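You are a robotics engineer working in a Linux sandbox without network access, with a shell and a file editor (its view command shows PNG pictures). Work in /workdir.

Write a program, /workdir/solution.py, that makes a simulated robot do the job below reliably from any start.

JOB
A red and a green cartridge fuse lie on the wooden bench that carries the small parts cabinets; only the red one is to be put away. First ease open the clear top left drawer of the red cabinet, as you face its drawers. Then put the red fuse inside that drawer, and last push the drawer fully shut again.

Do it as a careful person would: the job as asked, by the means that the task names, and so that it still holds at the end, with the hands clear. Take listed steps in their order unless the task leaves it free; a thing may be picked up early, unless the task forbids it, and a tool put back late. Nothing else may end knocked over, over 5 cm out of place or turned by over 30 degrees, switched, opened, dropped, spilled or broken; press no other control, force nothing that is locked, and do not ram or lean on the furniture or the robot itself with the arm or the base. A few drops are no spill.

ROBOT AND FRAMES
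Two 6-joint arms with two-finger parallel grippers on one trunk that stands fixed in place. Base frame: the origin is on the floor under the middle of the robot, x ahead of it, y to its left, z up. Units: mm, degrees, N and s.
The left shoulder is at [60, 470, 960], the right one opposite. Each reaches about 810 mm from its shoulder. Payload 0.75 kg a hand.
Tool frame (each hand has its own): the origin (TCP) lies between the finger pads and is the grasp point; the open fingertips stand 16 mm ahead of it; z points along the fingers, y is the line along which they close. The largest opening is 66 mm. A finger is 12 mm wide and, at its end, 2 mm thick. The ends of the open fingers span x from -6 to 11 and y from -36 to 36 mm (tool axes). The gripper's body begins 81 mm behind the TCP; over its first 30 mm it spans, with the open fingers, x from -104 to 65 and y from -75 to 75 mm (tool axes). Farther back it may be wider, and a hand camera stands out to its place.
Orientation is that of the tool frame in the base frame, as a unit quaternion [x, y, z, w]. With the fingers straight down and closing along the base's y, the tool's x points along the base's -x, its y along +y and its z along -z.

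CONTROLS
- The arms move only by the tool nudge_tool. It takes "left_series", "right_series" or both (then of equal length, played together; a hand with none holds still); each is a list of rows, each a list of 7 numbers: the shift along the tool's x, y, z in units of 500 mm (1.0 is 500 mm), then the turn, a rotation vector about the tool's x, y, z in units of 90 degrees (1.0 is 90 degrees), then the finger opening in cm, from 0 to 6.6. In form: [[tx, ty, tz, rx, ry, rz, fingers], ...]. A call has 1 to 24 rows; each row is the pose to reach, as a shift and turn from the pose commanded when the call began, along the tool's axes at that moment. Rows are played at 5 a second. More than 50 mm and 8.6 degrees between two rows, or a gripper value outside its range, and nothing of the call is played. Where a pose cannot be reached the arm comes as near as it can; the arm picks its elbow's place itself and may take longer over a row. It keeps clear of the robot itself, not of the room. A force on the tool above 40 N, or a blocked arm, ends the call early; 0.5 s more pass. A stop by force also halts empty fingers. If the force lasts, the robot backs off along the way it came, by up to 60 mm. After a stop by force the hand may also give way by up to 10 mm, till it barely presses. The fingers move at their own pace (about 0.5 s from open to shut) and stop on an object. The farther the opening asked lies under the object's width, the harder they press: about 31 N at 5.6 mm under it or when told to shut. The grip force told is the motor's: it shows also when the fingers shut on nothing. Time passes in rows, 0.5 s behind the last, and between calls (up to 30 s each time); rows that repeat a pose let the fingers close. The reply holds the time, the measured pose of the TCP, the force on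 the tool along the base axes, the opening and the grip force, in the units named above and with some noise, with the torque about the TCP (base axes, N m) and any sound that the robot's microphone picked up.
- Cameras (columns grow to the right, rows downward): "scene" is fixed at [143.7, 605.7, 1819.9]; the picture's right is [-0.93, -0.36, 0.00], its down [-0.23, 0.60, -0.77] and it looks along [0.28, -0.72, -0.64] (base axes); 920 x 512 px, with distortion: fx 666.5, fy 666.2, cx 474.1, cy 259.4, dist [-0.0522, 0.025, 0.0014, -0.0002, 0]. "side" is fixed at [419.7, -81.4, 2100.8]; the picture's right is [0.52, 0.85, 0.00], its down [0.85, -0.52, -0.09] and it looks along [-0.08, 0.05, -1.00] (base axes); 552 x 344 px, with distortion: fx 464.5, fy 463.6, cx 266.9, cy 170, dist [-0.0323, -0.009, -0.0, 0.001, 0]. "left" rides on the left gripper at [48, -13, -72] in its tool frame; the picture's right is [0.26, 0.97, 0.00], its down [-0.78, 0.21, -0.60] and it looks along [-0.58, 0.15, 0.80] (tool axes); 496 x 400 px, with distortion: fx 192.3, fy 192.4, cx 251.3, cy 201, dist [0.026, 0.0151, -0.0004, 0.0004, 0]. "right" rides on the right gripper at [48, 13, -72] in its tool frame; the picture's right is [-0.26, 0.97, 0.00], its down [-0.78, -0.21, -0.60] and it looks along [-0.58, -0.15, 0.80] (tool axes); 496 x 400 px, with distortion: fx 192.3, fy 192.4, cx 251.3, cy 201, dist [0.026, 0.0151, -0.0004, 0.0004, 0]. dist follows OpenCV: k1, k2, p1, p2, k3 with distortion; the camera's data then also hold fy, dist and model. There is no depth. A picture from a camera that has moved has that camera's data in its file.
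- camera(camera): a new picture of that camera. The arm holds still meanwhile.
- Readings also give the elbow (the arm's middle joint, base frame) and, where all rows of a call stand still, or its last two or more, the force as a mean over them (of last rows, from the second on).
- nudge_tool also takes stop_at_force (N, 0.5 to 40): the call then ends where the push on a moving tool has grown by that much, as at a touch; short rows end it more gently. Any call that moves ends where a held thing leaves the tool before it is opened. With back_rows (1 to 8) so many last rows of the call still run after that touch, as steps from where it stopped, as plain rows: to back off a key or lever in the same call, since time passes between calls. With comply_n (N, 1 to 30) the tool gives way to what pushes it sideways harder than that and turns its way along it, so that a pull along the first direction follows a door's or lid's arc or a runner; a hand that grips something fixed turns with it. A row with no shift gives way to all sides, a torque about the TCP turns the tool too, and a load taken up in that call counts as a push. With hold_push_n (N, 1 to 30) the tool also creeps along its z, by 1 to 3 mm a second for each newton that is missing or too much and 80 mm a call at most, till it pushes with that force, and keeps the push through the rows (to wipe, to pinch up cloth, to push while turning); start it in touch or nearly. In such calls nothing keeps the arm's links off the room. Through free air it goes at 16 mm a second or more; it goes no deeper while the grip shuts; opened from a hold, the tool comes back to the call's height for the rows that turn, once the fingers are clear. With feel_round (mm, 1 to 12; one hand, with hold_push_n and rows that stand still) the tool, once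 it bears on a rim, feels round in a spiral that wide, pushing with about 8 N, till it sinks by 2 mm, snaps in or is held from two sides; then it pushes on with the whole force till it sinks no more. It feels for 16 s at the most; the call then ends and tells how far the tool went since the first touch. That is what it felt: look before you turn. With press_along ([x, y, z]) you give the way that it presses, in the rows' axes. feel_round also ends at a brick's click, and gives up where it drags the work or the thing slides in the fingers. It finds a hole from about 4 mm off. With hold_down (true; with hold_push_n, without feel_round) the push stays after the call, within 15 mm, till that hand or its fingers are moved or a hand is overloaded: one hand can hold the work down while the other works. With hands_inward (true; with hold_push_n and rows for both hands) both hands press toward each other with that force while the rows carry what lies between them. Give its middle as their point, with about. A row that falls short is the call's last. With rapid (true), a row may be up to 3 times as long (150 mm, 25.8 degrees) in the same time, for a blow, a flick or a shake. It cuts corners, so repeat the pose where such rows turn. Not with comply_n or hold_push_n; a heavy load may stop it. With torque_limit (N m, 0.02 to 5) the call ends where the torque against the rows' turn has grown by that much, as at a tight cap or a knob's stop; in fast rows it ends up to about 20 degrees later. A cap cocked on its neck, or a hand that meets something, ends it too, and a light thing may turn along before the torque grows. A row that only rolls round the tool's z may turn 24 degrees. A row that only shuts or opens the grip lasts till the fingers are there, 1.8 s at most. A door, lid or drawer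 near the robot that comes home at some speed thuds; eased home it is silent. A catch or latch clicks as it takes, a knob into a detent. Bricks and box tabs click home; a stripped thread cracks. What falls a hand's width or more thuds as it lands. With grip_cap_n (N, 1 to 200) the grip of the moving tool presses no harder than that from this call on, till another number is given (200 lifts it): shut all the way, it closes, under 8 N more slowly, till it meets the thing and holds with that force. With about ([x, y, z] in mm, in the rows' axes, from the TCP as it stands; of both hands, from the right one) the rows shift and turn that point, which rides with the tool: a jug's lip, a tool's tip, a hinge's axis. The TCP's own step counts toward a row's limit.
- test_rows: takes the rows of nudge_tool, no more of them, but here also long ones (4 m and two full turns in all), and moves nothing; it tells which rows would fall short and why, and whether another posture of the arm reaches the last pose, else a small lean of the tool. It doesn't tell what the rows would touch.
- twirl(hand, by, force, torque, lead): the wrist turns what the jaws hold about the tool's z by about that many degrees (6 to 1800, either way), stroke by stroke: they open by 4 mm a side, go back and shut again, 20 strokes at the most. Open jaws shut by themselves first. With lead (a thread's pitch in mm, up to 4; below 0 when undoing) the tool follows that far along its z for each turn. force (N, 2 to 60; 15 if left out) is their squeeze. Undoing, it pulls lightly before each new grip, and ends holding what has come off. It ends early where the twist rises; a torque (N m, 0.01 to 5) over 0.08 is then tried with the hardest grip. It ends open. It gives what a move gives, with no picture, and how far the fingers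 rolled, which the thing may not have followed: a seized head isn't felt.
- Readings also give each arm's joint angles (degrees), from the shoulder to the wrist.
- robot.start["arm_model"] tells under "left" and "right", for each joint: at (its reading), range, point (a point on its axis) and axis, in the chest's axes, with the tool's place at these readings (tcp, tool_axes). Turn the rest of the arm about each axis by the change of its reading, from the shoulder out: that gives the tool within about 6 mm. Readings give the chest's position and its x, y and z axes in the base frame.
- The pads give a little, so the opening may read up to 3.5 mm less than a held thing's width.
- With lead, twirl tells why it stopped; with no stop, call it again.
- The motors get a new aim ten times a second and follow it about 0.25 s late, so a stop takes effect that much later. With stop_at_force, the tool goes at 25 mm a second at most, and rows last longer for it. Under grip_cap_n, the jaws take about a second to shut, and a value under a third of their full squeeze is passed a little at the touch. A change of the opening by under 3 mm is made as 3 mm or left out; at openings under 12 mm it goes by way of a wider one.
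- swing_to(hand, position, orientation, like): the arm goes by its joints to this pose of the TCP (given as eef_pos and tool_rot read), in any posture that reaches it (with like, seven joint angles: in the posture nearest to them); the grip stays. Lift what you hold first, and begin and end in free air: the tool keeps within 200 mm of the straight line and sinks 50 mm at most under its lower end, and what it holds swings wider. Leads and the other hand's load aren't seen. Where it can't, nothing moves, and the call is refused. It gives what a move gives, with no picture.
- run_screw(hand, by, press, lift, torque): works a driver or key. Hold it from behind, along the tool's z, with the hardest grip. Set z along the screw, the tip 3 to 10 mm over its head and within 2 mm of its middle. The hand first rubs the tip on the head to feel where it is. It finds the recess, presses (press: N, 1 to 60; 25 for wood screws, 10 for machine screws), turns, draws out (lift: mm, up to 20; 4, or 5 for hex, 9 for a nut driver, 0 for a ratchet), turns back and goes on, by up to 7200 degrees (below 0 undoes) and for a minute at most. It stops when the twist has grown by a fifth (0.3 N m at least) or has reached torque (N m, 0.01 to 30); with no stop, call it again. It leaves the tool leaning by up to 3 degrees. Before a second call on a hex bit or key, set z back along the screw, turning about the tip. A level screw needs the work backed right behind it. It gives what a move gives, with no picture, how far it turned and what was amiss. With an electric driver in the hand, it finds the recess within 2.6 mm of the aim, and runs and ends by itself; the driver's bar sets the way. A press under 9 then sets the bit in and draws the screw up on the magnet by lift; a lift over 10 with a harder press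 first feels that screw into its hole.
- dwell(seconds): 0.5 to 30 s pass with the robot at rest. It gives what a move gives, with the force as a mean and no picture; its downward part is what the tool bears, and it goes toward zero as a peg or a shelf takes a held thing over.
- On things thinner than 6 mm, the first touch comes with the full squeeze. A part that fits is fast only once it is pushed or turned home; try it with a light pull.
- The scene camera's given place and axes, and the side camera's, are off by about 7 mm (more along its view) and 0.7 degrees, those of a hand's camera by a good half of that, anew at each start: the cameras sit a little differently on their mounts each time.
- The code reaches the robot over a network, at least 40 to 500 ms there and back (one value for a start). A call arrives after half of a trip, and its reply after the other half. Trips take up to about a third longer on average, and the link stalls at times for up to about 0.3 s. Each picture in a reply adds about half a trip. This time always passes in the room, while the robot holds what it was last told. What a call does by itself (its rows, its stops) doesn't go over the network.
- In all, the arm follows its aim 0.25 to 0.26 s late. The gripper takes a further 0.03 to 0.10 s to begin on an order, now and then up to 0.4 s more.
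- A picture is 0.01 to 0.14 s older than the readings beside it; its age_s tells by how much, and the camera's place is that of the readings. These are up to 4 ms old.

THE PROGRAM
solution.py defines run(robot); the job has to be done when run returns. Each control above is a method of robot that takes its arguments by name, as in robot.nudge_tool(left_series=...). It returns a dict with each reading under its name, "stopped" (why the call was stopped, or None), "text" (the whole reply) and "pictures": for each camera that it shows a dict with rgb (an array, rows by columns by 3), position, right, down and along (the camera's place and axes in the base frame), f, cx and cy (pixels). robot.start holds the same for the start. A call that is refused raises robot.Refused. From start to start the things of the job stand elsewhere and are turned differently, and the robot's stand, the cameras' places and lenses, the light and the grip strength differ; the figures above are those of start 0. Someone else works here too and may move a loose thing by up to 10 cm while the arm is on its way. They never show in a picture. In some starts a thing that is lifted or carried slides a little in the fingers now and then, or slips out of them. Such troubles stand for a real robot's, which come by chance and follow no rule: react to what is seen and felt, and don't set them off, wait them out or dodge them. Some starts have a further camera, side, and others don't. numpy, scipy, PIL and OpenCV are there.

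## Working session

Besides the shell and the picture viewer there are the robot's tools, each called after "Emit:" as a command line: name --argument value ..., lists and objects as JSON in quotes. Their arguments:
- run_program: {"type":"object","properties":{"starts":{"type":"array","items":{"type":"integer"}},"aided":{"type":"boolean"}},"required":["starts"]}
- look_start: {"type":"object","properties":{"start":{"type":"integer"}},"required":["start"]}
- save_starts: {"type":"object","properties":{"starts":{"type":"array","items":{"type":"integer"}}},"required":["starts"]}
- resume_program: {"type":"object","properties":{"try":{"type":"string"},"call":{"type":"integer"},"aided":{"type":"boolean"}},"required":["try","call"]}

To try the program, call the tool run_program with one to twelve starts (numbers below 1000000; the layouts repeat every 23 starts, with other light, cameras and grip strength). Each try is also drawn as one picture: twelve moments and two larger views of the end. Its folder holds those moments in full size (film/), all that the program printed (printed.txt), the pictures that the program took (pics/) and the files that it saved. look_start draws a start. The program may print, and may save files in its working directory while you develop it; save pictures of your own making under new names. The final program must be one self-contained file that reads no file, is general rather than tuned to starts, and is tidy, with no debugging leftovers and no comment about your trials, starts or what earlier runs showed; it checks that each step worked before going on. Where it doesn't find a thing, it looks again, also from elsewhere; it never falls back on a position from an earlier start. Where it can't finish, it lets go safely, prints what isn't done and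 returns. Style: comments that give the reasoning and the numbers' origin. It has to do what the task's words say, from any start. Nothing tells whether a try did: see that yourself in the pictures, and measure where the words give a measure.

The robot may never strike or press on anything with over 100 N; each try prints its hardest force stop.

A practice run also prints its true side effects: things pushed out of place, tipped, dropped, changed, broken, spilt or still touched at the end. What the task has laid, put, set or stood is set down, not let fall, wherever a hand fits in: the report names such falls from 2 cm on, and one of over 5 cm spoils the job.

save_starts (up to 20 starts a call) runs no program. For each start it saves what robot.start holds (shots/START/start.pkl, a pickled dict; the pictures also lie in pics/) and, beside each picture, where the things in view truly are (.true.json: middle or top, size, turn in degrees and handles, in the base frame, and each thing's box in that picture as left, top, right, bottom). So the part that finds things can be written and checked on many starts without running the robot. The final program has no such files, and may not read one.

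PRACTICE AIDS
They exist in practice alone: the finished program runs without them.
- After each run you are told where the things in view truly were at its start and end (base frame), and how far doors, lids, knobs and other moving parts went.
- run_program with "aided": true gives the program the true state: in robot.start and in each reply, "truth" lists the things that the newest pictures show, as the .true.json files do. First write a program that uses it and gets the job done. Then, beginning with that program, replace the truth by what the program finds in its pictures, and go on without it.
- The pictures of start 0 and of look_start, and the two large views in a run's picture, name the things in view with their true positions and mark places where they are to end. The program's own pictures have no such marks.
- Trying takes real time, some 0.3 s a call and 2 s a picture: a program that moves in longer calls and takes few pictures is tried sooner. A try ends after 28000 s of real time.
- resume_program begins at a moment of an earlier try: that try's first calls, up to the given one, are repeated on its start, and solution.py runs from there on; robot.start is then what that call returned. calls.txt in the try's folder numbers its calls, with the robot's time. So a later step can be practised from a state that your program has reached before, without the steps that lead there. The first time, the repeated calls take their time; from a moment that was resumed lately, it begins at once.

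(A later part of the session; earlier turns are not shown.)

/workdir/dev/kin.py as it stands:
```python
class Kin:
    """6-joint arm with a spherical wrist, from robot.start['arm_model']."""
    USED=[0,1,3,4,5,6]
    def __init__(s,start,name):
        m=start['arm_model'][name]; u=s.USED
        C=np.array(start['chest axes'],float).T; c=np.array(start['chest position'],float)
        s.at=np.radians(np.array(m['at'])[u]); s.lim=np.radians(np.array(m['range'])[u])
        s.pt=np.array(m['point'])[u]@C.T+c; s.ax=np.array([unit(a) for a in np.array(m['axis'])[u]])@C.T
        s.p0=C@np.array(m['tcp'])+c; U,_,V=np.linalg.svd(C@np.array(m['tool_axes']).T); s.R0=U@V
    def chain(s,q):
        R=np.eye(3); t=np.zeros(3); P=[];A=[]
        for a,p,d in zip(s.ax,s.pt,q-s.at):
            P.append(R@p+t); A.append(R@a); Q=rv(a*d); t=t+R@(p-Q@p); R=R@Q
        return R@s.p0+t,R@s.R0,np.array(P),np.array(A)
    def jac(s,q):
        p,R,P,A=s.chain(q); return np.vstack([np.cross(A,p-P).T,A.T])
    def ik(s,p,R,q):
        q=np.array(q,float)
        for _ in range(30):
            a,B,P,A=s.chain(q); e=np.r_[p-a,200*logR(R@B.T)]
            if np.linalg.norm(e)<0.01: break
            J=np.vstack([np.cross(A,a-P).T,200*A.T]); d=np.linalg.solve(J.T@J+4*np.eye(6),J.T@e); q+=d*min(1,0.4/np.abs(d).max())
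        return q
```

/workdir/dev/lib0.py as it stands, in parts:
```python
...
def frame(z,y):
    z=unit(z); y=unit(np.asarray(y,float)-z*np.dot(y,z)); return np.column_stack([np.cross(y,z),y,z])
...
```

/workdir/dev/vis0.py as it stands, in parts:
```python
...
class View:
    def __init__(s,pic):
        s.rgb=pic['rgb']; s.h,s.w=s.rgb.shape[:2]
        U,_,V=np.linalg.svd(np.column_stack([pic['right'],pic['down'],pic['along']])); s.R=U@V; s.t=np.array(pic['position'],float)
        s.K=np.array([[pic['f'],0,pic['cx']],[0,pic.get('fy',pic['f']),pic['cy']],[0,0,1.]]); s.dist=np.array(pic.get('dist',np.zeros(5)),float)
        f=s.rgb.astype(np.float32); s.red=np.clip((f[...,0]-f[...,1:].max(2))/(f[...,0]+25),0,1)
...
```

```bash
cd /workdir/dev; cat > p1_base.py <<'E'
"""Put the red cartridge fuse into the top left drawer of the red cabinet.

The arms are soft and their readings are off by millimetres and degrees, while the
fingers fit into the drawer with only a few millimetres to spare. So all work is
planned in the bench frame, which is fixed to the red cabinet, and a hand finds
its true pose in that frame by fitting the grid of drawers in its own picture.

Bench frame: the origin is on the shut drawer's front, at the root of its pull tab;
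x points into the cabinet, y to the left, z up. Lengths are in mm, angles in radians.
"""
import cv2
import numpy as np
from scipy.ndimage import map_coordinates
from scipy.optimize import least_squares
from scipy.spatial.transform import Rotation

DEG = np.pi / 180
RNG = np.random.default_rng(0)

# The furniture, measured in pictures that were rectified on the grid of drawers.
PITCH_Y, PITCH_Z = 97.0, 73.0           # from one drawer to the next
CELL_Y, CELL_TOP, CELL_BOTTOM = 45.0, 28.0, -37.0   # a drawer's opening in the frame
CABINET_LOW = np.array([0.0, -344.0, -263.0])       # the red cabinet's corners
CABINET_HIGH = np.array([158.0, 53.0, 37.0])
YELLOW_Y = 450.0                        # the yellow twin is bolted down this far left
BENCH_Z, BENCH_FRONT, BENCH_RIGHT, BENCH_LEFT = -263.0, -190.0, -395.0, 557.0
BENCH_HEIGHT = 860.0                    # of its top over the floor
TAB_DEPTH, TAB_HALF = 17.0, 29.0        # the pull tab, a level plate 2.6 thick
DRAWER_HALF, DRAWER_WALL = 44.0, 2.5
DRAWER_FLOOR, DRAWER_RIM, DRAWER_TRAVEL = -32.0, 27.0, 125.0
FUSE_HALF, FUSE_RADIUS, FUSE_CAP = 38.0, 10.0, 10.0

# The hand (tool frame), measured in side views. Each row is a section of a finger:
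# z, least x, greatest x, and its thickness outward from half the opening.
FINGER = np.array([[16, -2, 8, 1.5], [0, -7.5, 12, 8], [-20, -14, 20, 16],
                   [-40, -20, 34, 24], [-50, -21, 34, 26], [-78, -17, 27, 26]])
TIP = np.array([3.0, 0.0, 16.0])        # midway between the fingertips
WIDE_OPEN = 66.0


class Trouble(Exception):
    """A step that could not be done."""


# ---------------------------------------------------------------- small tools

def unit(v):
    v = np.asarray(v, float)
    return v / np.maximum(np.linalg.norm(v, axis=-1, keepdims=True), 1e-9)


def turn(axis, angle):
    """Rotation matrices about x, y or z (axis 0, 1, 2) for an array of angles."""
    angle = np.asarray(angle, float)
    i, j = (axis + 1) % 3, (axis + 2) % 3
    m = np.zeros(angle.shape + (3, 3))
    m[..., axis, axis] = 1
    m[..., i, i] = m[..., j, j] = np.cos(angle)
    m[..., j, i] = np.sin(angle)
    m[..., i, j] = -np.sin(angle)
    return m


def flip(m):
    return np.swapaxes(m, -1, -2)


def apply(m, v):
    return (m @ np.asarray(v, float)[..., None])[..., 0]


def rotvec(m):
    return Rotation.from_matrix(m).as_rotvec()


def matrix(v):
    return Rotation.from_rotvec(v).as_matrix()


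def lack(value, wanted):
    """By how much a value falls short."""
    return np.maximum(wanted - value, 0)


def search(score, start, spread, rounds, keep=20):
    """Maximise score(candidates, scale) by sampling ever closer round the best ones.

    spread holds standard deviations, or is a Cholesky factor; rounds lists
    (number of samples, share of the spread). Returns the best and its score.
    """
    best = np.atleast_2d(np.asarray(start, float))
    spread = np.asarray(spread, float)
    spread = np.diag(spread) if spread.ndim == 1 else spread
    for count, scale in rounds:
        steps = scale * RNG.normal(size=(count, best.shape[1])) @ spread.T
        tried = np.r_[best, best[RNG.integers(len(best), size=count)] + steps]
        values = np.concatenate([score(part, scale) for part in
                                 np.array_split(tried, 1 + len(tried) // 1000)])
        best = tried[np.argsort(-values)[:keep]]
    return best[0], float(values.max())


# ---------------------------------------------------------------- kinematics

class Linkage:
    """An arm as waist, shoulder, elbow and a roll-pitch-roll wrist, in closed form.

    Poses are measured from the shoulder, along the base's axes. With all angles zero
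    the arm lies stretched along x. Only the posture with the elbow up and the wrist
    pitched down is used, so that no path crosses the wrist's singularity.
    """
    TOOL = np.array([[0, 0, 1], [0, 1, 0], [-1, 0, 0]], float)

    def __init__(self, start, name):
        model = start["arm_model"][name]
        real = [0, 1, 3, 4, 5, 6]       # the third of the seven joints is rigid
        chest = np.array(start["chest axes"], float).T
        points = np.array(model["point"])[real] @ chest.T
        axes = np.array(model["axis"])[real] @ chest.T
        tcp = chest @ model["tcp"]
        self.shoulder = points[1] + start["chest position"]
        self.upper, self.fore, self.hand = np.linalg.norm(
            [points[2] - points[1], points[4] - points[2], tcp - points[4]], axis=1)
        tool = chest @ np.array(model["tool_axes"]).T
        q = self.inverse(tcp - points[1], tool)[0]
        side = turn(2, q[0])[:, 1]
        own = np.array([[0, 0, 1], side, side, points[4] - points[2], side, tool[:, 2]])
        sign = np.sign((own * axes).sum(1))[:, None]
        room = (np.array(model["range"]) - np.array(model["at"])[:, None])[real] * DEG
        self.low, self.high = np.sort(q[:, None] + sign * room, axis=1).T
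        self.low[2], self.low[4] = 0.0, 5 * DEG

    def forward(self, q):
        """TCP, tool axes, elbow and wrist for joint angles (..., 6)."""
        waist = turn(2, q[..., 0])
        fore = waist @ turn(1, q[..., 1] + q[..., 2])
        elbow = self.upper * (waist @ turn(1, q[..., 1]))[..., 0]
        wrist = elbow + self.fore * fore[..., 0]
        axes = fore @ turn(0, q[..., 3]) @ turn(1, q[..., 4]) @ turn(0, q[..., 5]) @ self.TOOL
        return wrist + self.hand * axes[..., 2], axes, elbow, wrist

    def inverse(self, tcp, axes):
        """Joint angles, and how much farther the wrist could reach (below 0: too far)."""
        wrist = tcp - self.hand * axes[..., 2]
        far = np.linalg.norm(wrist, axis=-1)
        a, b = self.upper, self.fore
        bend = np.arccos(np.clip((far ** 2 - a * a - b * b) / (2 * a * b), -1, 1))
        waist = np.arctan2(wrist[..., 1], wrist[..., 0])
        lift = -np.arcsin(wrist[..., 2] / far) - np.arctan2(b * np.sin(bend), a + b * np.cos(bend))
        m = flip(turn(2, waist) @ turn(1, lift + bend)) @ axes @ self.TOOL.T
        q = np.stack([waist, lift, bend, np.arctan2(m[..., 1, 0], -m[..., 2, 0]),
                      np.arccos(np.clip(m[..., 0, 0], -1, 1)),
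                      np.arctan2(m[..., 0, 1], m[..., 0, 2])], -1)
        return q, a + b - far

    def slack(self, q):
        """The least distance of any joint but the elbow from its limits."""
        return np.delete(np.minimum(q - self.low, self.high - q), 2, axis=-1).min(-1)


# ---------------------------------------------------------------- obstacles

def hand_balls(name, opening, spacing):
    """The hand as balls (x, y, z, radius) in the tool frame.

    The edges of the fingers and of the rail they run on are strings of points; a
    spacing of 5 mm or less lets no wall of the drawer pass between them unnoticed.
    """
    z = np.linspace(16, -78, int(94 / spacing) + 2)
    low, high, thick = (np.interp(-z, -FINGER[:, 0], FINGER[:, k]) for k in (1, 2, 3))
    balls = [np.c_[x, side * (opening / 2 + thick), z, 0 * z]
             for x in (low, high) for side in (-1, 1)]
    y = np.linspace(-75, 75, int(150 / spacing) + 2)
    balls += [np.c_[x + 0 * y, y, 0 * y - 78, 0 * y] for x in (-20, 26)]
    balls.append([[x, side * 75, -100, 0] for x in (-20, 33) for side in (-1, 1)])
    lens = 13 if name == "right" else -13
    balls.append([[55, lens, -82, 15], [38, lens, -88, 9]])            # the camera in use
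    balls.append([[x, side * 8, z, 21] for x, z in ((-90, -120), (-72, -126))
                  for side in (-1, 1)] + [[-45, 0, -126, 14]])         # the large camera
    balls.append([[-3, 0, z, 36] for z in (-122, -150, -178, -205)])   # motor and wrist
    return np.vstack(balls)


def box(x, y, z):
    return np.array([x, y, z], float).T


class Room:
    """What the arms must keep off, as boxes in the bench frame plus loose fuses."""

    def __init__(self):
        self.travel = 0.0       # how far the drawer stands out
        self.green = None       # the green fuse, once it has been seen

    def boxes(self):
        top = CABINET_HIGH[2]
        found = [box((0, 330), (CABINET_LOW[1], CABINET_HIGH[1] + YELLOW_Y), (BENCH_Z, top)),
                 box((-TAB_DEPTH, 0), (-3 * PITCH_Y - TAB_HALF, YELLOW_Y + TAB_HALF),
                     (-3 * PITCH_Z - 2, -PITCH_Z + 2)),
                 box((-TAB_DEPTH, 0), (-3 * PITCH_Y - TAB_HALF, TAB_HALF - PITCH_Y), (-2, 2)),
                 box((-TAB_DEPTH, 0), (YELLOW_Y - 3 * PITCH_Y - TAB_HALF, YELLOW_Y + TAB_HALF),
                     (-2, 2))]
        front, inner = -self.travel, DRAWER_HALF - DRAWER_WALL
        wall = (DRAWER_FLOOR - 3, DRAWER_RIM)
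        return found + [box((front - TAB_DEPTH, front), (-TAB_HALF, TAB_HALF), (-2, 2)),
                        box((front, front + DRAWER_WALL), (-DRAWER_HALF, DRAWER_HALF), wall),
                        box((front, 0), (inner, DRAWER_HALF), wall),
                        box((front, 0), (-DRAWER_HALF, -inner), wall)]

    def floors(self):
        """The bench and the drawer's floor: fingertips and the fuse may touch these."""
        return [box((BENCH_FRONT, 400), (BENCH_RIGHT, BENCH_LEFT), (-1200, BENCH_Z)),
                box((-self.travel, 0), (-DRAWER_HALF, DRAWER_HALF),
                    (DRAWER_FLOOR - 3, DRAWER_FLOOR))]


def gap_to_boxes(points, radii, boxes):
    """The least gap between balls (..., n, 3) and boxes; below 0 inside one."""
    x, y, z = np.moveaxis(points.astype(np.float32), -1, 0)
    least = np.inf
    for low, high in boxes:
        out = [np.maximum(np.float32(a) - c, c - np.float32(b))
               for c, a, b in zip((x, y, z), low, high)]
        deep = np.minimum(np.maximum(np.maximum(out[0], out[1]), out[2]), 0)
        least = np.minimum(least, np.sqrt(sum(np.maximum(d, 0) ** 2 for d in out)) + deep)
    return (least - radii).min(-1)


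def gap_to_fuse(points, radii, fuse):
    """The least gap between balls (..., n, 3) and a fuse that lies on the bench."""
    if fuse is None:
        return np.full(points.shape[:-2], np.inf)
    offset = points - fuse.middle
    along = np.clip(offset @ fuse.axis, 4 - FUSE_HALF, FUSE_HALF - 4)
    apart = np.linalg.norm(offset - along[..., None] * fuse.axis, axis=-1)
    return (apart - FUSE_RADIUS - 1 - radii).min(-1)


class Fuse:
    """A fuse's middle and the direction of its length."""

    def __init__(self, middle, axis):
        self.middle, self.axis = np.asarray(middle, float), unit(axis)

    @classmethod
    def on_bench(cls, x, y, yaw):
        return cls([x, y, BENCH_Z + FUSE_RADIUS], [np.cos(yaw), np.sin(yaw), 0])

    @property
    def yaw(self):
        return np.arctan2(self.axis[1], self.axis[0])

    def balls(self):
        along = np.linspace(3 - FUSE_HALF, FUSE_HALF - 3, 8)[:, None]
        return np.c_[self.middle + along * self.axis, np.full(8, FUSE_RADIUS)]


E
cat > p2_vision.py <<'E'
# ---------------------------------------------------------------- seeing

class View:
    """A picture, its lens, and its camera's pose (place, axes) in some frame."""

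    def __init__(self, picture):
        self.rgb = np.asarray(picture["rgb"])[..., :3].astype(np.float32)
        self.place = np.array(picture["position"], float)
        self.axes = Rotation.from_matrix(np.column_stack(
            [picture["right"], picture["down"], picture["along"]])).as_matrix()
        self.focus = (picture["f"], picture.get("fy", picture["f"]))
        self.centre = (picture["cx"], picture["cy"])
        self.dist = np.array(picture.get("dist", np.zeros(5)), float)
        r, g, b = np.moveaxis(cv2.GaussianBlur(self.rgb, (0, 0), 0.6), -1, 0)
        top = np.maximum(np.maximum(r, g), b) + 25      # 25 keeps dark noise colourless
        # Wood, brass and yellow have more green than blue, which counts against red.
        self.red = (r - g - np.maximum(g - b, 0)) / top
        self.green = (g - np.maximum(r, b)) / top
        self.yellow = (np.minimum(r, g) - b) / top
        self.warm = (r - b) / top                       # both cabinets' paint

    def pixels(self, local):
        """Pixels of points in the camera's own axes, and which are in the picture."""
        depth = np.maximum(local[..., 2], 1)
        x, y = local[..., 0] / depth, local[..., 1] / depth
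        rr = np.minimum(x * x + y * y, 3.5)
        k1, k2, p1, p2, k3 = self.dist
        radial = 1 + rr * (k1 + rr * (k2 + rr * k3))
        u = self.centre[0] + self.focus[0] * (x * radial + 2 * p1 * x * y + p2 * (rr + 2 * x * x))
        v = self.centre[1] + self.focus[1] * (y * radial + 2 * p2 * x * y + p1 * (rr + 2 * y * y))
        rows, columns = self.red.shape
        seen = (depth > 10) & (rr < 3.5) & (u > 1) & (u < columns - 2) & (v > 1) & (v < rows - 2)
        return np.stack([u, v], -1), seen

    def project(self, points, place=None, axes=None):
        if place is None:
            place, axes = self.place, self.axes
        return self.pixels((points - place[..., None, :]) @ axes)

    def sample(self, image, points, place=None, axes=None):
        """An image's values at the points (0 outside it), and which points are in it."""
        uv, seen = self.project(points, place, axes)
        at = np.where(seen[..., None], uv + 0.5, 0).astype(int)
        return image[at[..., 1], at[..., 0]] * seen, seen


def smooth_at(image, uv):
    return map_coordinates(image, [uv[..., 1], uv[..., 0]], order=1, mode="nearest")


def step(value, low, high):
    return np.clip((value - low) / (high - low), 0, 1)


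def hidden_by(block, place, points):
    """Whether the sight lines from place to the points pass through a box."""
    ray = points - place[..., None, :]
    ray = np.where(np.abs(ray) < 1e-6, 1e-6, ray)
    a, b = ((corner - place)[..., None, :] / ray for corner in block)
    enter, leave = np.minimum(a, b).max(-1), np.maximum(a, b).min(-1)
    return (enter < leave) & (leave > 0), enter


def cell_outlines(shift):
    """Points on the outlines of a cabinet's 16 openings, and the normals into the frame."""
    outline = [((0, y, z), (0, 0, n)) for y in np.linspace(-36, 36, 5)
               for z, n in ((CELL_TOP, 1), (CELL_BOTTOM, -1))]
    outline += [((0, n * CELL_Y, z), (0, n, 0)) for n in (1, -1)
                for z in np.linspace(CELL_BOTTOM + 9, CELL_TOP - 9, 4)]
    points, normals = np.array(outline, float).swapaxes(0, 1)
    cells = np.array([(0, shift - PITCH_Y * j, -PITCH_Z * i) for i in range(4) for j in range(4)])
    return (cells[:, None] + points).reshape(-1, 3), np.tile(normals, (16, 1))


RED_OUTLINES = cell_outlines(0.0)
BOTH_OUTLINES = tuple(map(np.vstack, zip(RED_OUTLINES, cell_outlines(YELLOW_Y))))


def cabinet_score(view, place, axes):
    """How well the red cabinet's shape fits a picture, for many poses of the camera."""
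    low, high = CABINET_LOW, CABINET_HIGH
    red = step(view.red, 0.2, 0.4)
    near_red = cv2.dilate(red, np.ones((3, 3), np.uint8))

    def lattice(*sides):
        return np.stack(np.meshgrid(*[np.linspace(*s) for s in sides]), -1).reshape(-1, 3)

    across, deep = (low[1] + 8, high[1] - 8, 9), (8, high[0] - 8, 4)
    tall = (low[2] + 8, high[2] - 8, 5)
    points, normals = (a[::7] for a in RED_OUTLINES)
    faces = [(red, lattice(deep, across, (high[2], high[2], 1)), place[:, 2] > high[2]),
             (red, lattice(deep, (high[1], high[1], 1), tall), place[:, 1] > high[1]),
             (red, lattice(deep, (low[1], low[1], 1), tall), place[:, 1] < low[1]),
             (near_red, points + 3.5 * normals, place[:, 0] < 0),
             (-red, points - 22 * normals, place[:, 0] < 0)]
    total = sum(view.sample(image, spots, place, axes)[0].sum(-1) * facing
                for image, spots, facing in faces)
    # Points 12 mm outside the box's edges must not be red, unless the box is in line.
    shell = lattice(*[(a - 12, b + 12, n) for a, b, n in zip(low, high, (4, 7, 5))])
    shell = shell[((shell < low) | (shell > high)).sum(1) > 1]
    in_line = hidden_by((low, high), place, shell)[0]
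    return total - 1.5 * (view.sample(red, shell, place, axes)[0] * ~in_line).sum(-1)


def fit_grid(view, pose_of, mean, cov):
    """Fit the drawers' openings in a picture.

    pose_of maps states to the camera's (place, axes) in the bench frame; mean and cov
    say what is known of the state. Returns the new mean and cov and the number of
    edge points that fit, or None where too little of the grid is seen.
    """
    root = np.linalg.cholesky(cov)
    points, normals = BOTH_OUTLINES
    near = view.project(points, *pose_of(mean))[1]
    if near.sum() < 30:
        return None
    # Coarse: the bars lie on paint and the drawers beside them don't. Paint is warmer
    # than its surroundings, which also tells it from the evenly warm wood.
    paint = (view.warm > 0.38) & (view.warm - cv2.erode(view.warm, np.ones((9, 9), np.uint8)) > 0.25)
    away = cv2.distanceTransform((~paint).astype(np.uint8), cv2.DIST_L2, 3)
    some = np.flatnonzero(near)[::max(1, int(near.sum()) // 90)]
    bars, cells = points[some] + 3.5 * normals[some], points[some] - 20 * normals[some]

    def score(states, scale):
        closeness = np.exp(-away / (2.5 + 5 * scale))
        pose = pose_of(states)
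        bar, bar_seen = view.sample(closeness, bars, *pose)
        cell, cell_seen = view.sample(closeness, cells, *pose)
        unlikely = (np.linalg.solve(root, (states - mean).T) ** 2).sum(0)
        return ((bar - cell) * (bar_seen & cell_seen)).sum(1) - 0.2 * unlikely

    state = search(score, mean, root, ((4000, 1.0), (2000, 0.3), (1500, 0.12)), keep=40)[0]

    # Fine: find the step from drawer to paint across each outline, and fit to those.
    for reach in (5.0, 3.5, 2.5):
        pose = pose_of(state)
        uv, seen = view.project(points, *pose)
        along = view.project(points + np.cross(normals, [1, 0, 0]), *pose)[0] - uv
        outward = view.project(points + normals, *pose)[0] - uv
        across = unit(along[:, ::-1] * [1, -1])
        per_mm = (across * outward).sum(1)
        across *= np.sign(per_mm)[:, None]
        offsets = np.arange(-reach - 1, reach + 1.01, 0.25)
        profile = smooth_at(view.warm, uv[:, None] + across[:, None] * offsets[:, None])
        rise = profile[:, 8:] - profile[:, :-8]
        peak, each = rise.argmax(1), np.arange(len(uv))
        # Where the 7 mm bars are under 2 px wide, their two edges melt into one.
        good = (seen & (np.abs(per_mm) > 0.28) & (peak > 0) & (peak < rise.shape[1] - 1)
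                & (rise[each, peak] > 0.15) & (profile[each, peak + 8] > 0.33))
        if good.sum() < 25:
            return None
        found = (uv + across * offsets[peak + 4, None])[good]
        spots, across = points[good], across[good]

        def misfit(z):
            off = ((view.project(spots, *pose_of(mean + root @ z))[0] - found) * across).sum(1)
            # Cauchy loss; neighbouring points err alike, so each counts as 1 px of noise.
            return np.r_[np.sign(off) * 0.7 * np.sqrt(np.log1p((off / 0.7) ** 2)), z]

        fit = least_squares(misfit, np.linalg.solve(root, state - mean), method="lm")
        state = mean + root @ fit.x
    fitting = int((np.abs(fit.fun[:len(spots)]) < 0.75).sum())
    if fitting < max(25, 0.6 * len(spots)):
        return None
    return state, root @ np.linalg.inv(fit.jac.T @ fit.jac) @ root.T, fitting


def finger_outline(opening):
    """Points on the fingertips' outline as the hand's camera sees it, and its directions."""
    edges = [((8, 0.3, 16), (-2, 0, 16), 5), ((-2, 0, 16), (-12.3, 2.9, -14), 12),
             ((8, 1.8, 16), (12.1, 10, -4), 10)]
    points, directions = [], []
    for side in (1, -1):
        for a, b, count in edges:
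            a, b = ((np.array(end) + [0, opening / 2, 0]) * [1, side, 1] for end in (a, b))
            points += [a + (b - a) * (k + 0.5) / count for k in range(count)]
            directions += [unit(b - a)] * count
    return np.array(points), np.array(directions)


def fit_mount(shots, place, axes):
    """The hand camera's true place in the tool frame, from the dark fingertips' outline.

    shots lists (view, opening); place and axes are the given mount. The given place is
    off by about 4 mm; the error of the axes (0.4 degrees) is under 1 mm at the tips.
    """
    prepared = []
    for view, opening in shots:
        points, directions = finger_outline(opening)
        uv = view.project(points, place, axes)[0]
        across = unit((view.project(points + directions, place, axes)[0] - uv)[:, ::-1] * [1, -1])
        middles = np.repeat([half.mean(0) for half in np.split(uv, 2)], len(uv) // 2, axis=0)
        across *= np.sign(((uv - middles) * across).sum(1))[:, None]
        light = np.log(cv2.GaussianBlur(view.rgb.max(2), (0, 0), 1.0) + 20)
        prepared.append((view, points, across, light))

    def score(places, scale):
        total = 0
        for view, points, across, light in prepared:
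            uv, gap = view.project(points, places, axes)[0], (0.8 + 2.2 * scale) * across
            total += np.clip(smooth_at(light, uv + gap) - smooth_at(light, uv - gap), -0.1, 0.5).mean(1)
        return total

    return search(score, place, [5, 5, 5], ((5000, 1.0), (1200, 0.25), (600, 0.08)))[0]


def find_cabinet(views):
    """The bench frame in the base frame, as (origin, yaw), or None."""
    def score(poses, _):
        origin = np.c_[poses[:, :2], np.full(len(poses), BENCH_HEIGHT - BENCH_Z)]
        back = turn(2, -poses[:, 2])
        return sum(cabinet_score(view, apply(back, view.place - origin), back @ view.axes)
                   for view in views)

    # Anywhere within the arms' reach, with the drawers more or less toward the robot.
    seeds = np.array([(x, y, yaw) for x in range(300, 900, 25) for y in range(-700, 701, 25)
                      for yaw in np.arange(-2, 3) * 15 * DEG])
    (x, y, yaw), value = search(score, seeds, [15, 15, 6 * DEG],
                                ((0, 1.0), (1500, 1.0), (1000, 0.3), (500, 0.1)))
    if value < 25:
        return None
    return np.array([x, y, BENCH_HEIGHT - BENCH_Z]), yaw


E
cat > common.py <<'E'
import pickle,json,glob,sys,time
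for f in sorted(glob.glob('/workdir/dev/p[0-9]_*.py')): exec(open(f).read())
np.set_printoptions(precision=1,suppress=True,linewidth=200)
def load(s): return pickle.load(open(f'/workdir/shots/{s}/start.pkl','rb'))
def truth(s):
    th=[]
    for f in glob.glob(f'/workdir/shots/{s}/pics/*.true.json'): th+=json.load(open(f))['things']
    return np.array([t for t in th if t['name']=='top left connector cabinet drawer'][0]['handles'][0])+[10,0,0],[t for t in th if t['name']=='cartridge fuse'][0]
E
cat > t1.py <<'E'
exec(open('common.py').read())
for s in range(40):
    st=load(s); O,f=truth(s); out=[]
    for cams in (['scene'],['scene','side']):
        t0=time.time(); vs=[View(st['pictures'][c]) for c in cams]; r=find_cabinet(vs)
        if r is None: out.append(None); continue
        o,yaw=r; b=turn(2,-np.array([yaw])); out+=[(o-O)[:2],round(yaw/DEG,1),[int(cabinet_score(v,apply(b,v.place-o),b@v.axes)[0]) for v in vs]]
    for v in vs:
        pose_of=lambda x:((v.place-o)@turn(2,yaw)+x[...,:3],matrix(x[...,3:])@turn(2,-yaw)@v.axes)
        g=fit_grid(v,pose_of,np.zeros(6),np.diag([12,12,10,1*DEG,1*DEG,1.5*DEG])**2)
        if g is None: out.append(None); continue
        pl,ax=pose_of(g[0]); Rb=v.axes@ax.T; oo=v.place-Rb@pl
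        out+=[g[2],oo-O,rotvec(Rb)/DEG]
    print(s,*out,'%.1f'%(time.time()-t0))
E
python3 t1.py
```

```text
0 [-3.8 26.8] -0.0 [62] [-0.9 11.2] 0.3 [56, 25] 185 [ 1.4 10.3 -5.4] [ 0.5 -0.3  0.2] 48 [-2.4  3.9  0.1] [ 0.  -0.  -0.5] 0.4
1 [  2.8 -12.4] -1.3 [71] [  6.2 -11.9] -0.8 [69, 41] 148 [  6.5 -13.1  -6.7] [-0.1  0.1 -0.9] 117 [  8.6 -12.5   2.8] [-0.4 -0.1 -0.4] 0.4
2 [ 3.5 12.3] -0.5 [75] [0.2 5.9] -0.3 [68, 38] 398 [-4.   5.8 13. ] [ 0.9 -0.2  0. ] 87 [2.3 2.2 1.4] [-0.1 -0.3 -0.1] 0.5
3 [ 0.8 13.3] -0.2 [67] [ 0.6 12.6] 0.3 [66, 30] 424 [ 9.5  5.3 -9.4] [ 0.4 -0.3  0. ] 34 [-1.9  0.5  1.6] [-0.2 -0.5 -1.6] 0.4
4 [-4.4 29.8] 1.0 [62] [ 1.8 -9.5] -0.5 [37, 63] 311 [ 18.8   8.5 -19.8] [0.3 0.4 0.6] 181 [ 5.1 -5.2  0.1] [-0.2  0.  -0.4] 0.4
5 [-4.1 22.3] 0.3 [57] [-11.3  18.7] 1.2 [54, 40] 410 [-2.4 18.2 -1.7] [-0.2 -0.1  0.6] 172 [5.1 2.6 4.3] [-0.  -0.7 -0.3] 0.4
6 [1.  5.3] -0.5 [55] [1.  7.2] -0.6 [53, 27] 113 [1.  6.7 4.7] [-0.2 -0.4 -0.3] None 0.4
7 [  3.1 -13.5] -1.3 [40] [0.9 6.4] 0.3 [39, 55] None 201 [5.8 8.5 1.7] [ 0.3 -0.3 -0.2] 0.4
8 [ 5.5 -6.3] 1.1 [74] [ 4.  -5.4] 0.5 [73, 59] 419 [ 6.6 -1.3  3.7] [-0.4 -0.2 -0.1] 198 [2.6 0.  0.8] [ 0.  -0.1 -0.1] 0.4
9 [  7.  -22.2] 0.3 [70] [  4.4 -11.1] 0.3 [56, 35] 373 [  5.9 -15.8   6.5] [-0.8 -0.1 -0.5] 178 [ 0.1 -4.8 -0.3] [-0.4  0.   0. ] 0.4
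10 [ 3.8 24.1] 0.4 [61] [3.  5.7] -1.3 [42, 44] 123 [11.9 12.9 -8.3] [-0.2  0.4  0.6] 168 [-3.5  5.  -0. ] [-0.   0.  -0.1] 0.4
11 [ 36.3 128. ] 0.3 [34] [ 7.3 11.2] -0.7 [26, 43] 125 [  9.8  -3.  -12.8] [-0.6  0.  -0.8] 118 [9.3 3.5 1.7] [-0.1 -0.2 -0.7] 0.4
12 [-1.5 12.8] 1.4 [59] [-1.1  9.1] 0.9 [59, 43] 428 [-6.5  4.4  8.6] [ 0.2 -0.4  0.7] 198 [4.  8.1 2. ] [ 0.4 -0.3 -0.5] 0.4
13 [17.4 19.3] -0.5 [70] [ 8.7 -8.6] 1.1 [47, 60] 162 [21.3  7.4 -5.7] [ 0.3 -0.5  0.7] 218 [ 7.2 -1.6  1.1] [-0.1 -0.1 -0.1] 0.4
14 [-19.7  -7.8] 0.4 [44] [  4.5 -13. ] -1.6 [19, 50] 81 [-11.5   1.6 -13.3] [-0.2  0.6 -0. ] 97 [ 2.4 -8.8  0.9] [-0.2 -0.1 -0.4] 0.4
15 [11.1  0.7] -0.6 [56] [1.5 5.1] 0.1 [50, 40] 191 [3.3 9.  5.4] [-0.3  0.1  0.4] 122 [-0.3  0.8  0.1] [ 0.2 -0.   0.2] 0.4
16 [12.5  5. ] 1.8 [61] [10.3  1.6] 1.4 [57, 17] 90 [ 25.  -20.7 -12. ] [-0.5 -0.1 -0.1] 39 [-1.  -4.1 -0.7] [-0.2  0.4 -0.5] 0.4
17 [-22.   52.9] 1.3 [25] [ 6.8 -8. ] -0.4 [13, 45] None 102 [ 7.2 -3.5  1. ] [-0.  -0.3 -0. ] 0.4
18 [-5.3  3.6] -0.5 [64] [-6.5  3.3] -0.2 [64, 14] 138 [-3.7  4.2 -4.3] [0.1 0.1 0.3] 59 [11.3 -6.7  0.8] [-0.3 -0.6 -0.5] 0.4
19 [  0.4 -11.9] 0.2 [72] [ -1.4 -10.6] 0.8 [71, 24] 138 [  4.   -7.2 -12.7] [-0.7 -0.5  0.5] 75 [ 1.2 -4.6  0.4] [-0.  -0.1  0.2] 0.4
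20 [-1.8  4.3] 1.3 [61] [1.5 5.8] -0.2 [60, 47] 433 [0.  2.1 3. ] [ 0.4 -0.1  0.2] 165 [1.6 7.6 1. ] [ 0.3 -0.1  0.5] 0.4
21 [7.1 7. ] -1.2 [66] [ 3.1 -3.6] -0.6 [62, 48] 203 [ 1.6 -2.   8.6] [ 0.9 -0.  -0.3] 210 [ 7.  -8.7  2.9] [-0.3 -0.3 -0.4] 0.4
22 [4.3 7.3] -0.4 [61] [-6.5 -1.7] 0.0 [39, 59] 344 [5.1 6.3 1.2] [ 0.2  0.  -0.2] 218 [-10.    0.6  -1.6] [ 0.   0.2 -0.1] 0.4
23 [ 16.3 -10. ] -1.4 [55] [18.3 -7.1] 0.9 [55, 18] 412 [ 21.5 -10.1  -0.5] [ 0.1 -0.1 -0.9] 79 [ 0.7 -3.5 -1.6] [-0.   0.6  0.1] 0.4
24 [-7.2  0.3] -0.5 [64] [-4.5 -0.1] -0.5 [63, 42] 223 [-9.9  6.1  3.5] [-0.6  0.   0.1] 49 [-4.7  5.8 -0.3] [ 0.2 -0.2 -0.2] 0.4
25 [-7.1 -9.5] -1.4 [59] [-8.6 12.2] -0.9 [46, 36] 126 [-9.9 -3.5  3. ] [-0.5 -0.  -0.8] 131 [ 0.3 11.5  1.3] [ 0.3 -0.3 -0.4] 0.4
26 [20.3 -2.7] 0.8 [69] [18.1 -0.1] 2.4 [60, 47] 160 [16.4  1.6  7.6] [-0.4 -0.6  0.7] 185 [9.4 6.4 1.6] [ 0.2 -0.3 -0.1] 0.4
27 [-10.    2.6] -0.4 [44] [-9.3  3.4] 0.7 [37, 61] None 191 [3.  3.8 3. ] [-0.  -0.4 -0.2] 0.4
28 [ 7.4 15.8] -1.1 [52] [ 1.6 12.8] 0.2 [51, 19] 449 [10.6 11.8 -8.5] [-0.  -0.2  0.4] None 0.4
29 [-3.2  3.8] 1.7 [71] [-0.   0.3] 0.1 [66, 47] 550 [-1.6 -0.9  1.3] [ 0. -0. -0.] 196 [ 5.9  0.6 -0.2] [0.1 0.  0. ] 0.4
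30 [-3.6 -0.8] 0.4 [68] [-7.2 11.3] 0.4 [60, 44] 242 [ 3.  -3.4 -6. ] [-0.1 -0.3 -0.3] 205 [6.4 9.7 4.3] [ 0.1 -0.5 -0. ] 0.4
31 [22.  10.8] 0.5 [70] [24.7  8.4] -0.3 [69, 26] 297 [25.   7.8 -4.6] [ 0.6 -1.   0.3] 180 [ 4.7  3.9 -2.5] [0.1 0.3 0.2] 0.4
32 [-17.4 -19.6] -0.2 [47] [-18.5   6.1] 1.8 [42, 44] None 205 [ 0.6  5.5 -0.4] [ 0.2  0.1 -0.3] 0.4
33 [-2.7 -5.4] 0.8 [33] [5.3 1.6] -0.4 [31, 60] None 209 [9.4 3.9 1.6] [ 0.2 -0.2  0.1] 0.4
34 [ 13.9 -13.6] 0.2 [51] [ 15.1 -14.2] 0.1 [50, 35] 106 [13.1 -5.3  3.6] [-0.4  0.1  0.3] 106 [10.  -5.7  1.2] [-0.2 -0.2 -0.3] 0.5
35 [-3.4 19.8] 1.0 [38] [-0.   1.5] -0.1 [35, 17] None None 0.4
36 [-0.2 79.8] -0.1 [34] [ 0.9 -3.2] -1.0 [21, 47] 105 [  5.2  -6.2 -11.1] [-0.9 -0.1 -0.1] 138 [-1.   1.8  0.3] [-0.1 -0.  -0.2] 0.4
37 [-30.9  13.3] -0.2 [61] [-30.5  13.1] -0.3 [60, 14] 170 [-19.8  -0.3 -18. ] [ 0.3  0.7 -0.7] 30 [-13.5  11.9   2.2] [ 0.2 -0.6  0.3] 0.5
38 [-11.5  15.5] 1.1 [40] [-11.1  -2.7] 1.1 [36, 44] None 150 [-3.8 -0.6  1.4] [ 0.  -0.3 -0.5] 0.4
39 None [14.7  3.6] -0.3 [12, 56] None 192 [15.2  5.1  2.7] [ 0.2 -0.4 -0.2] 0.4
```

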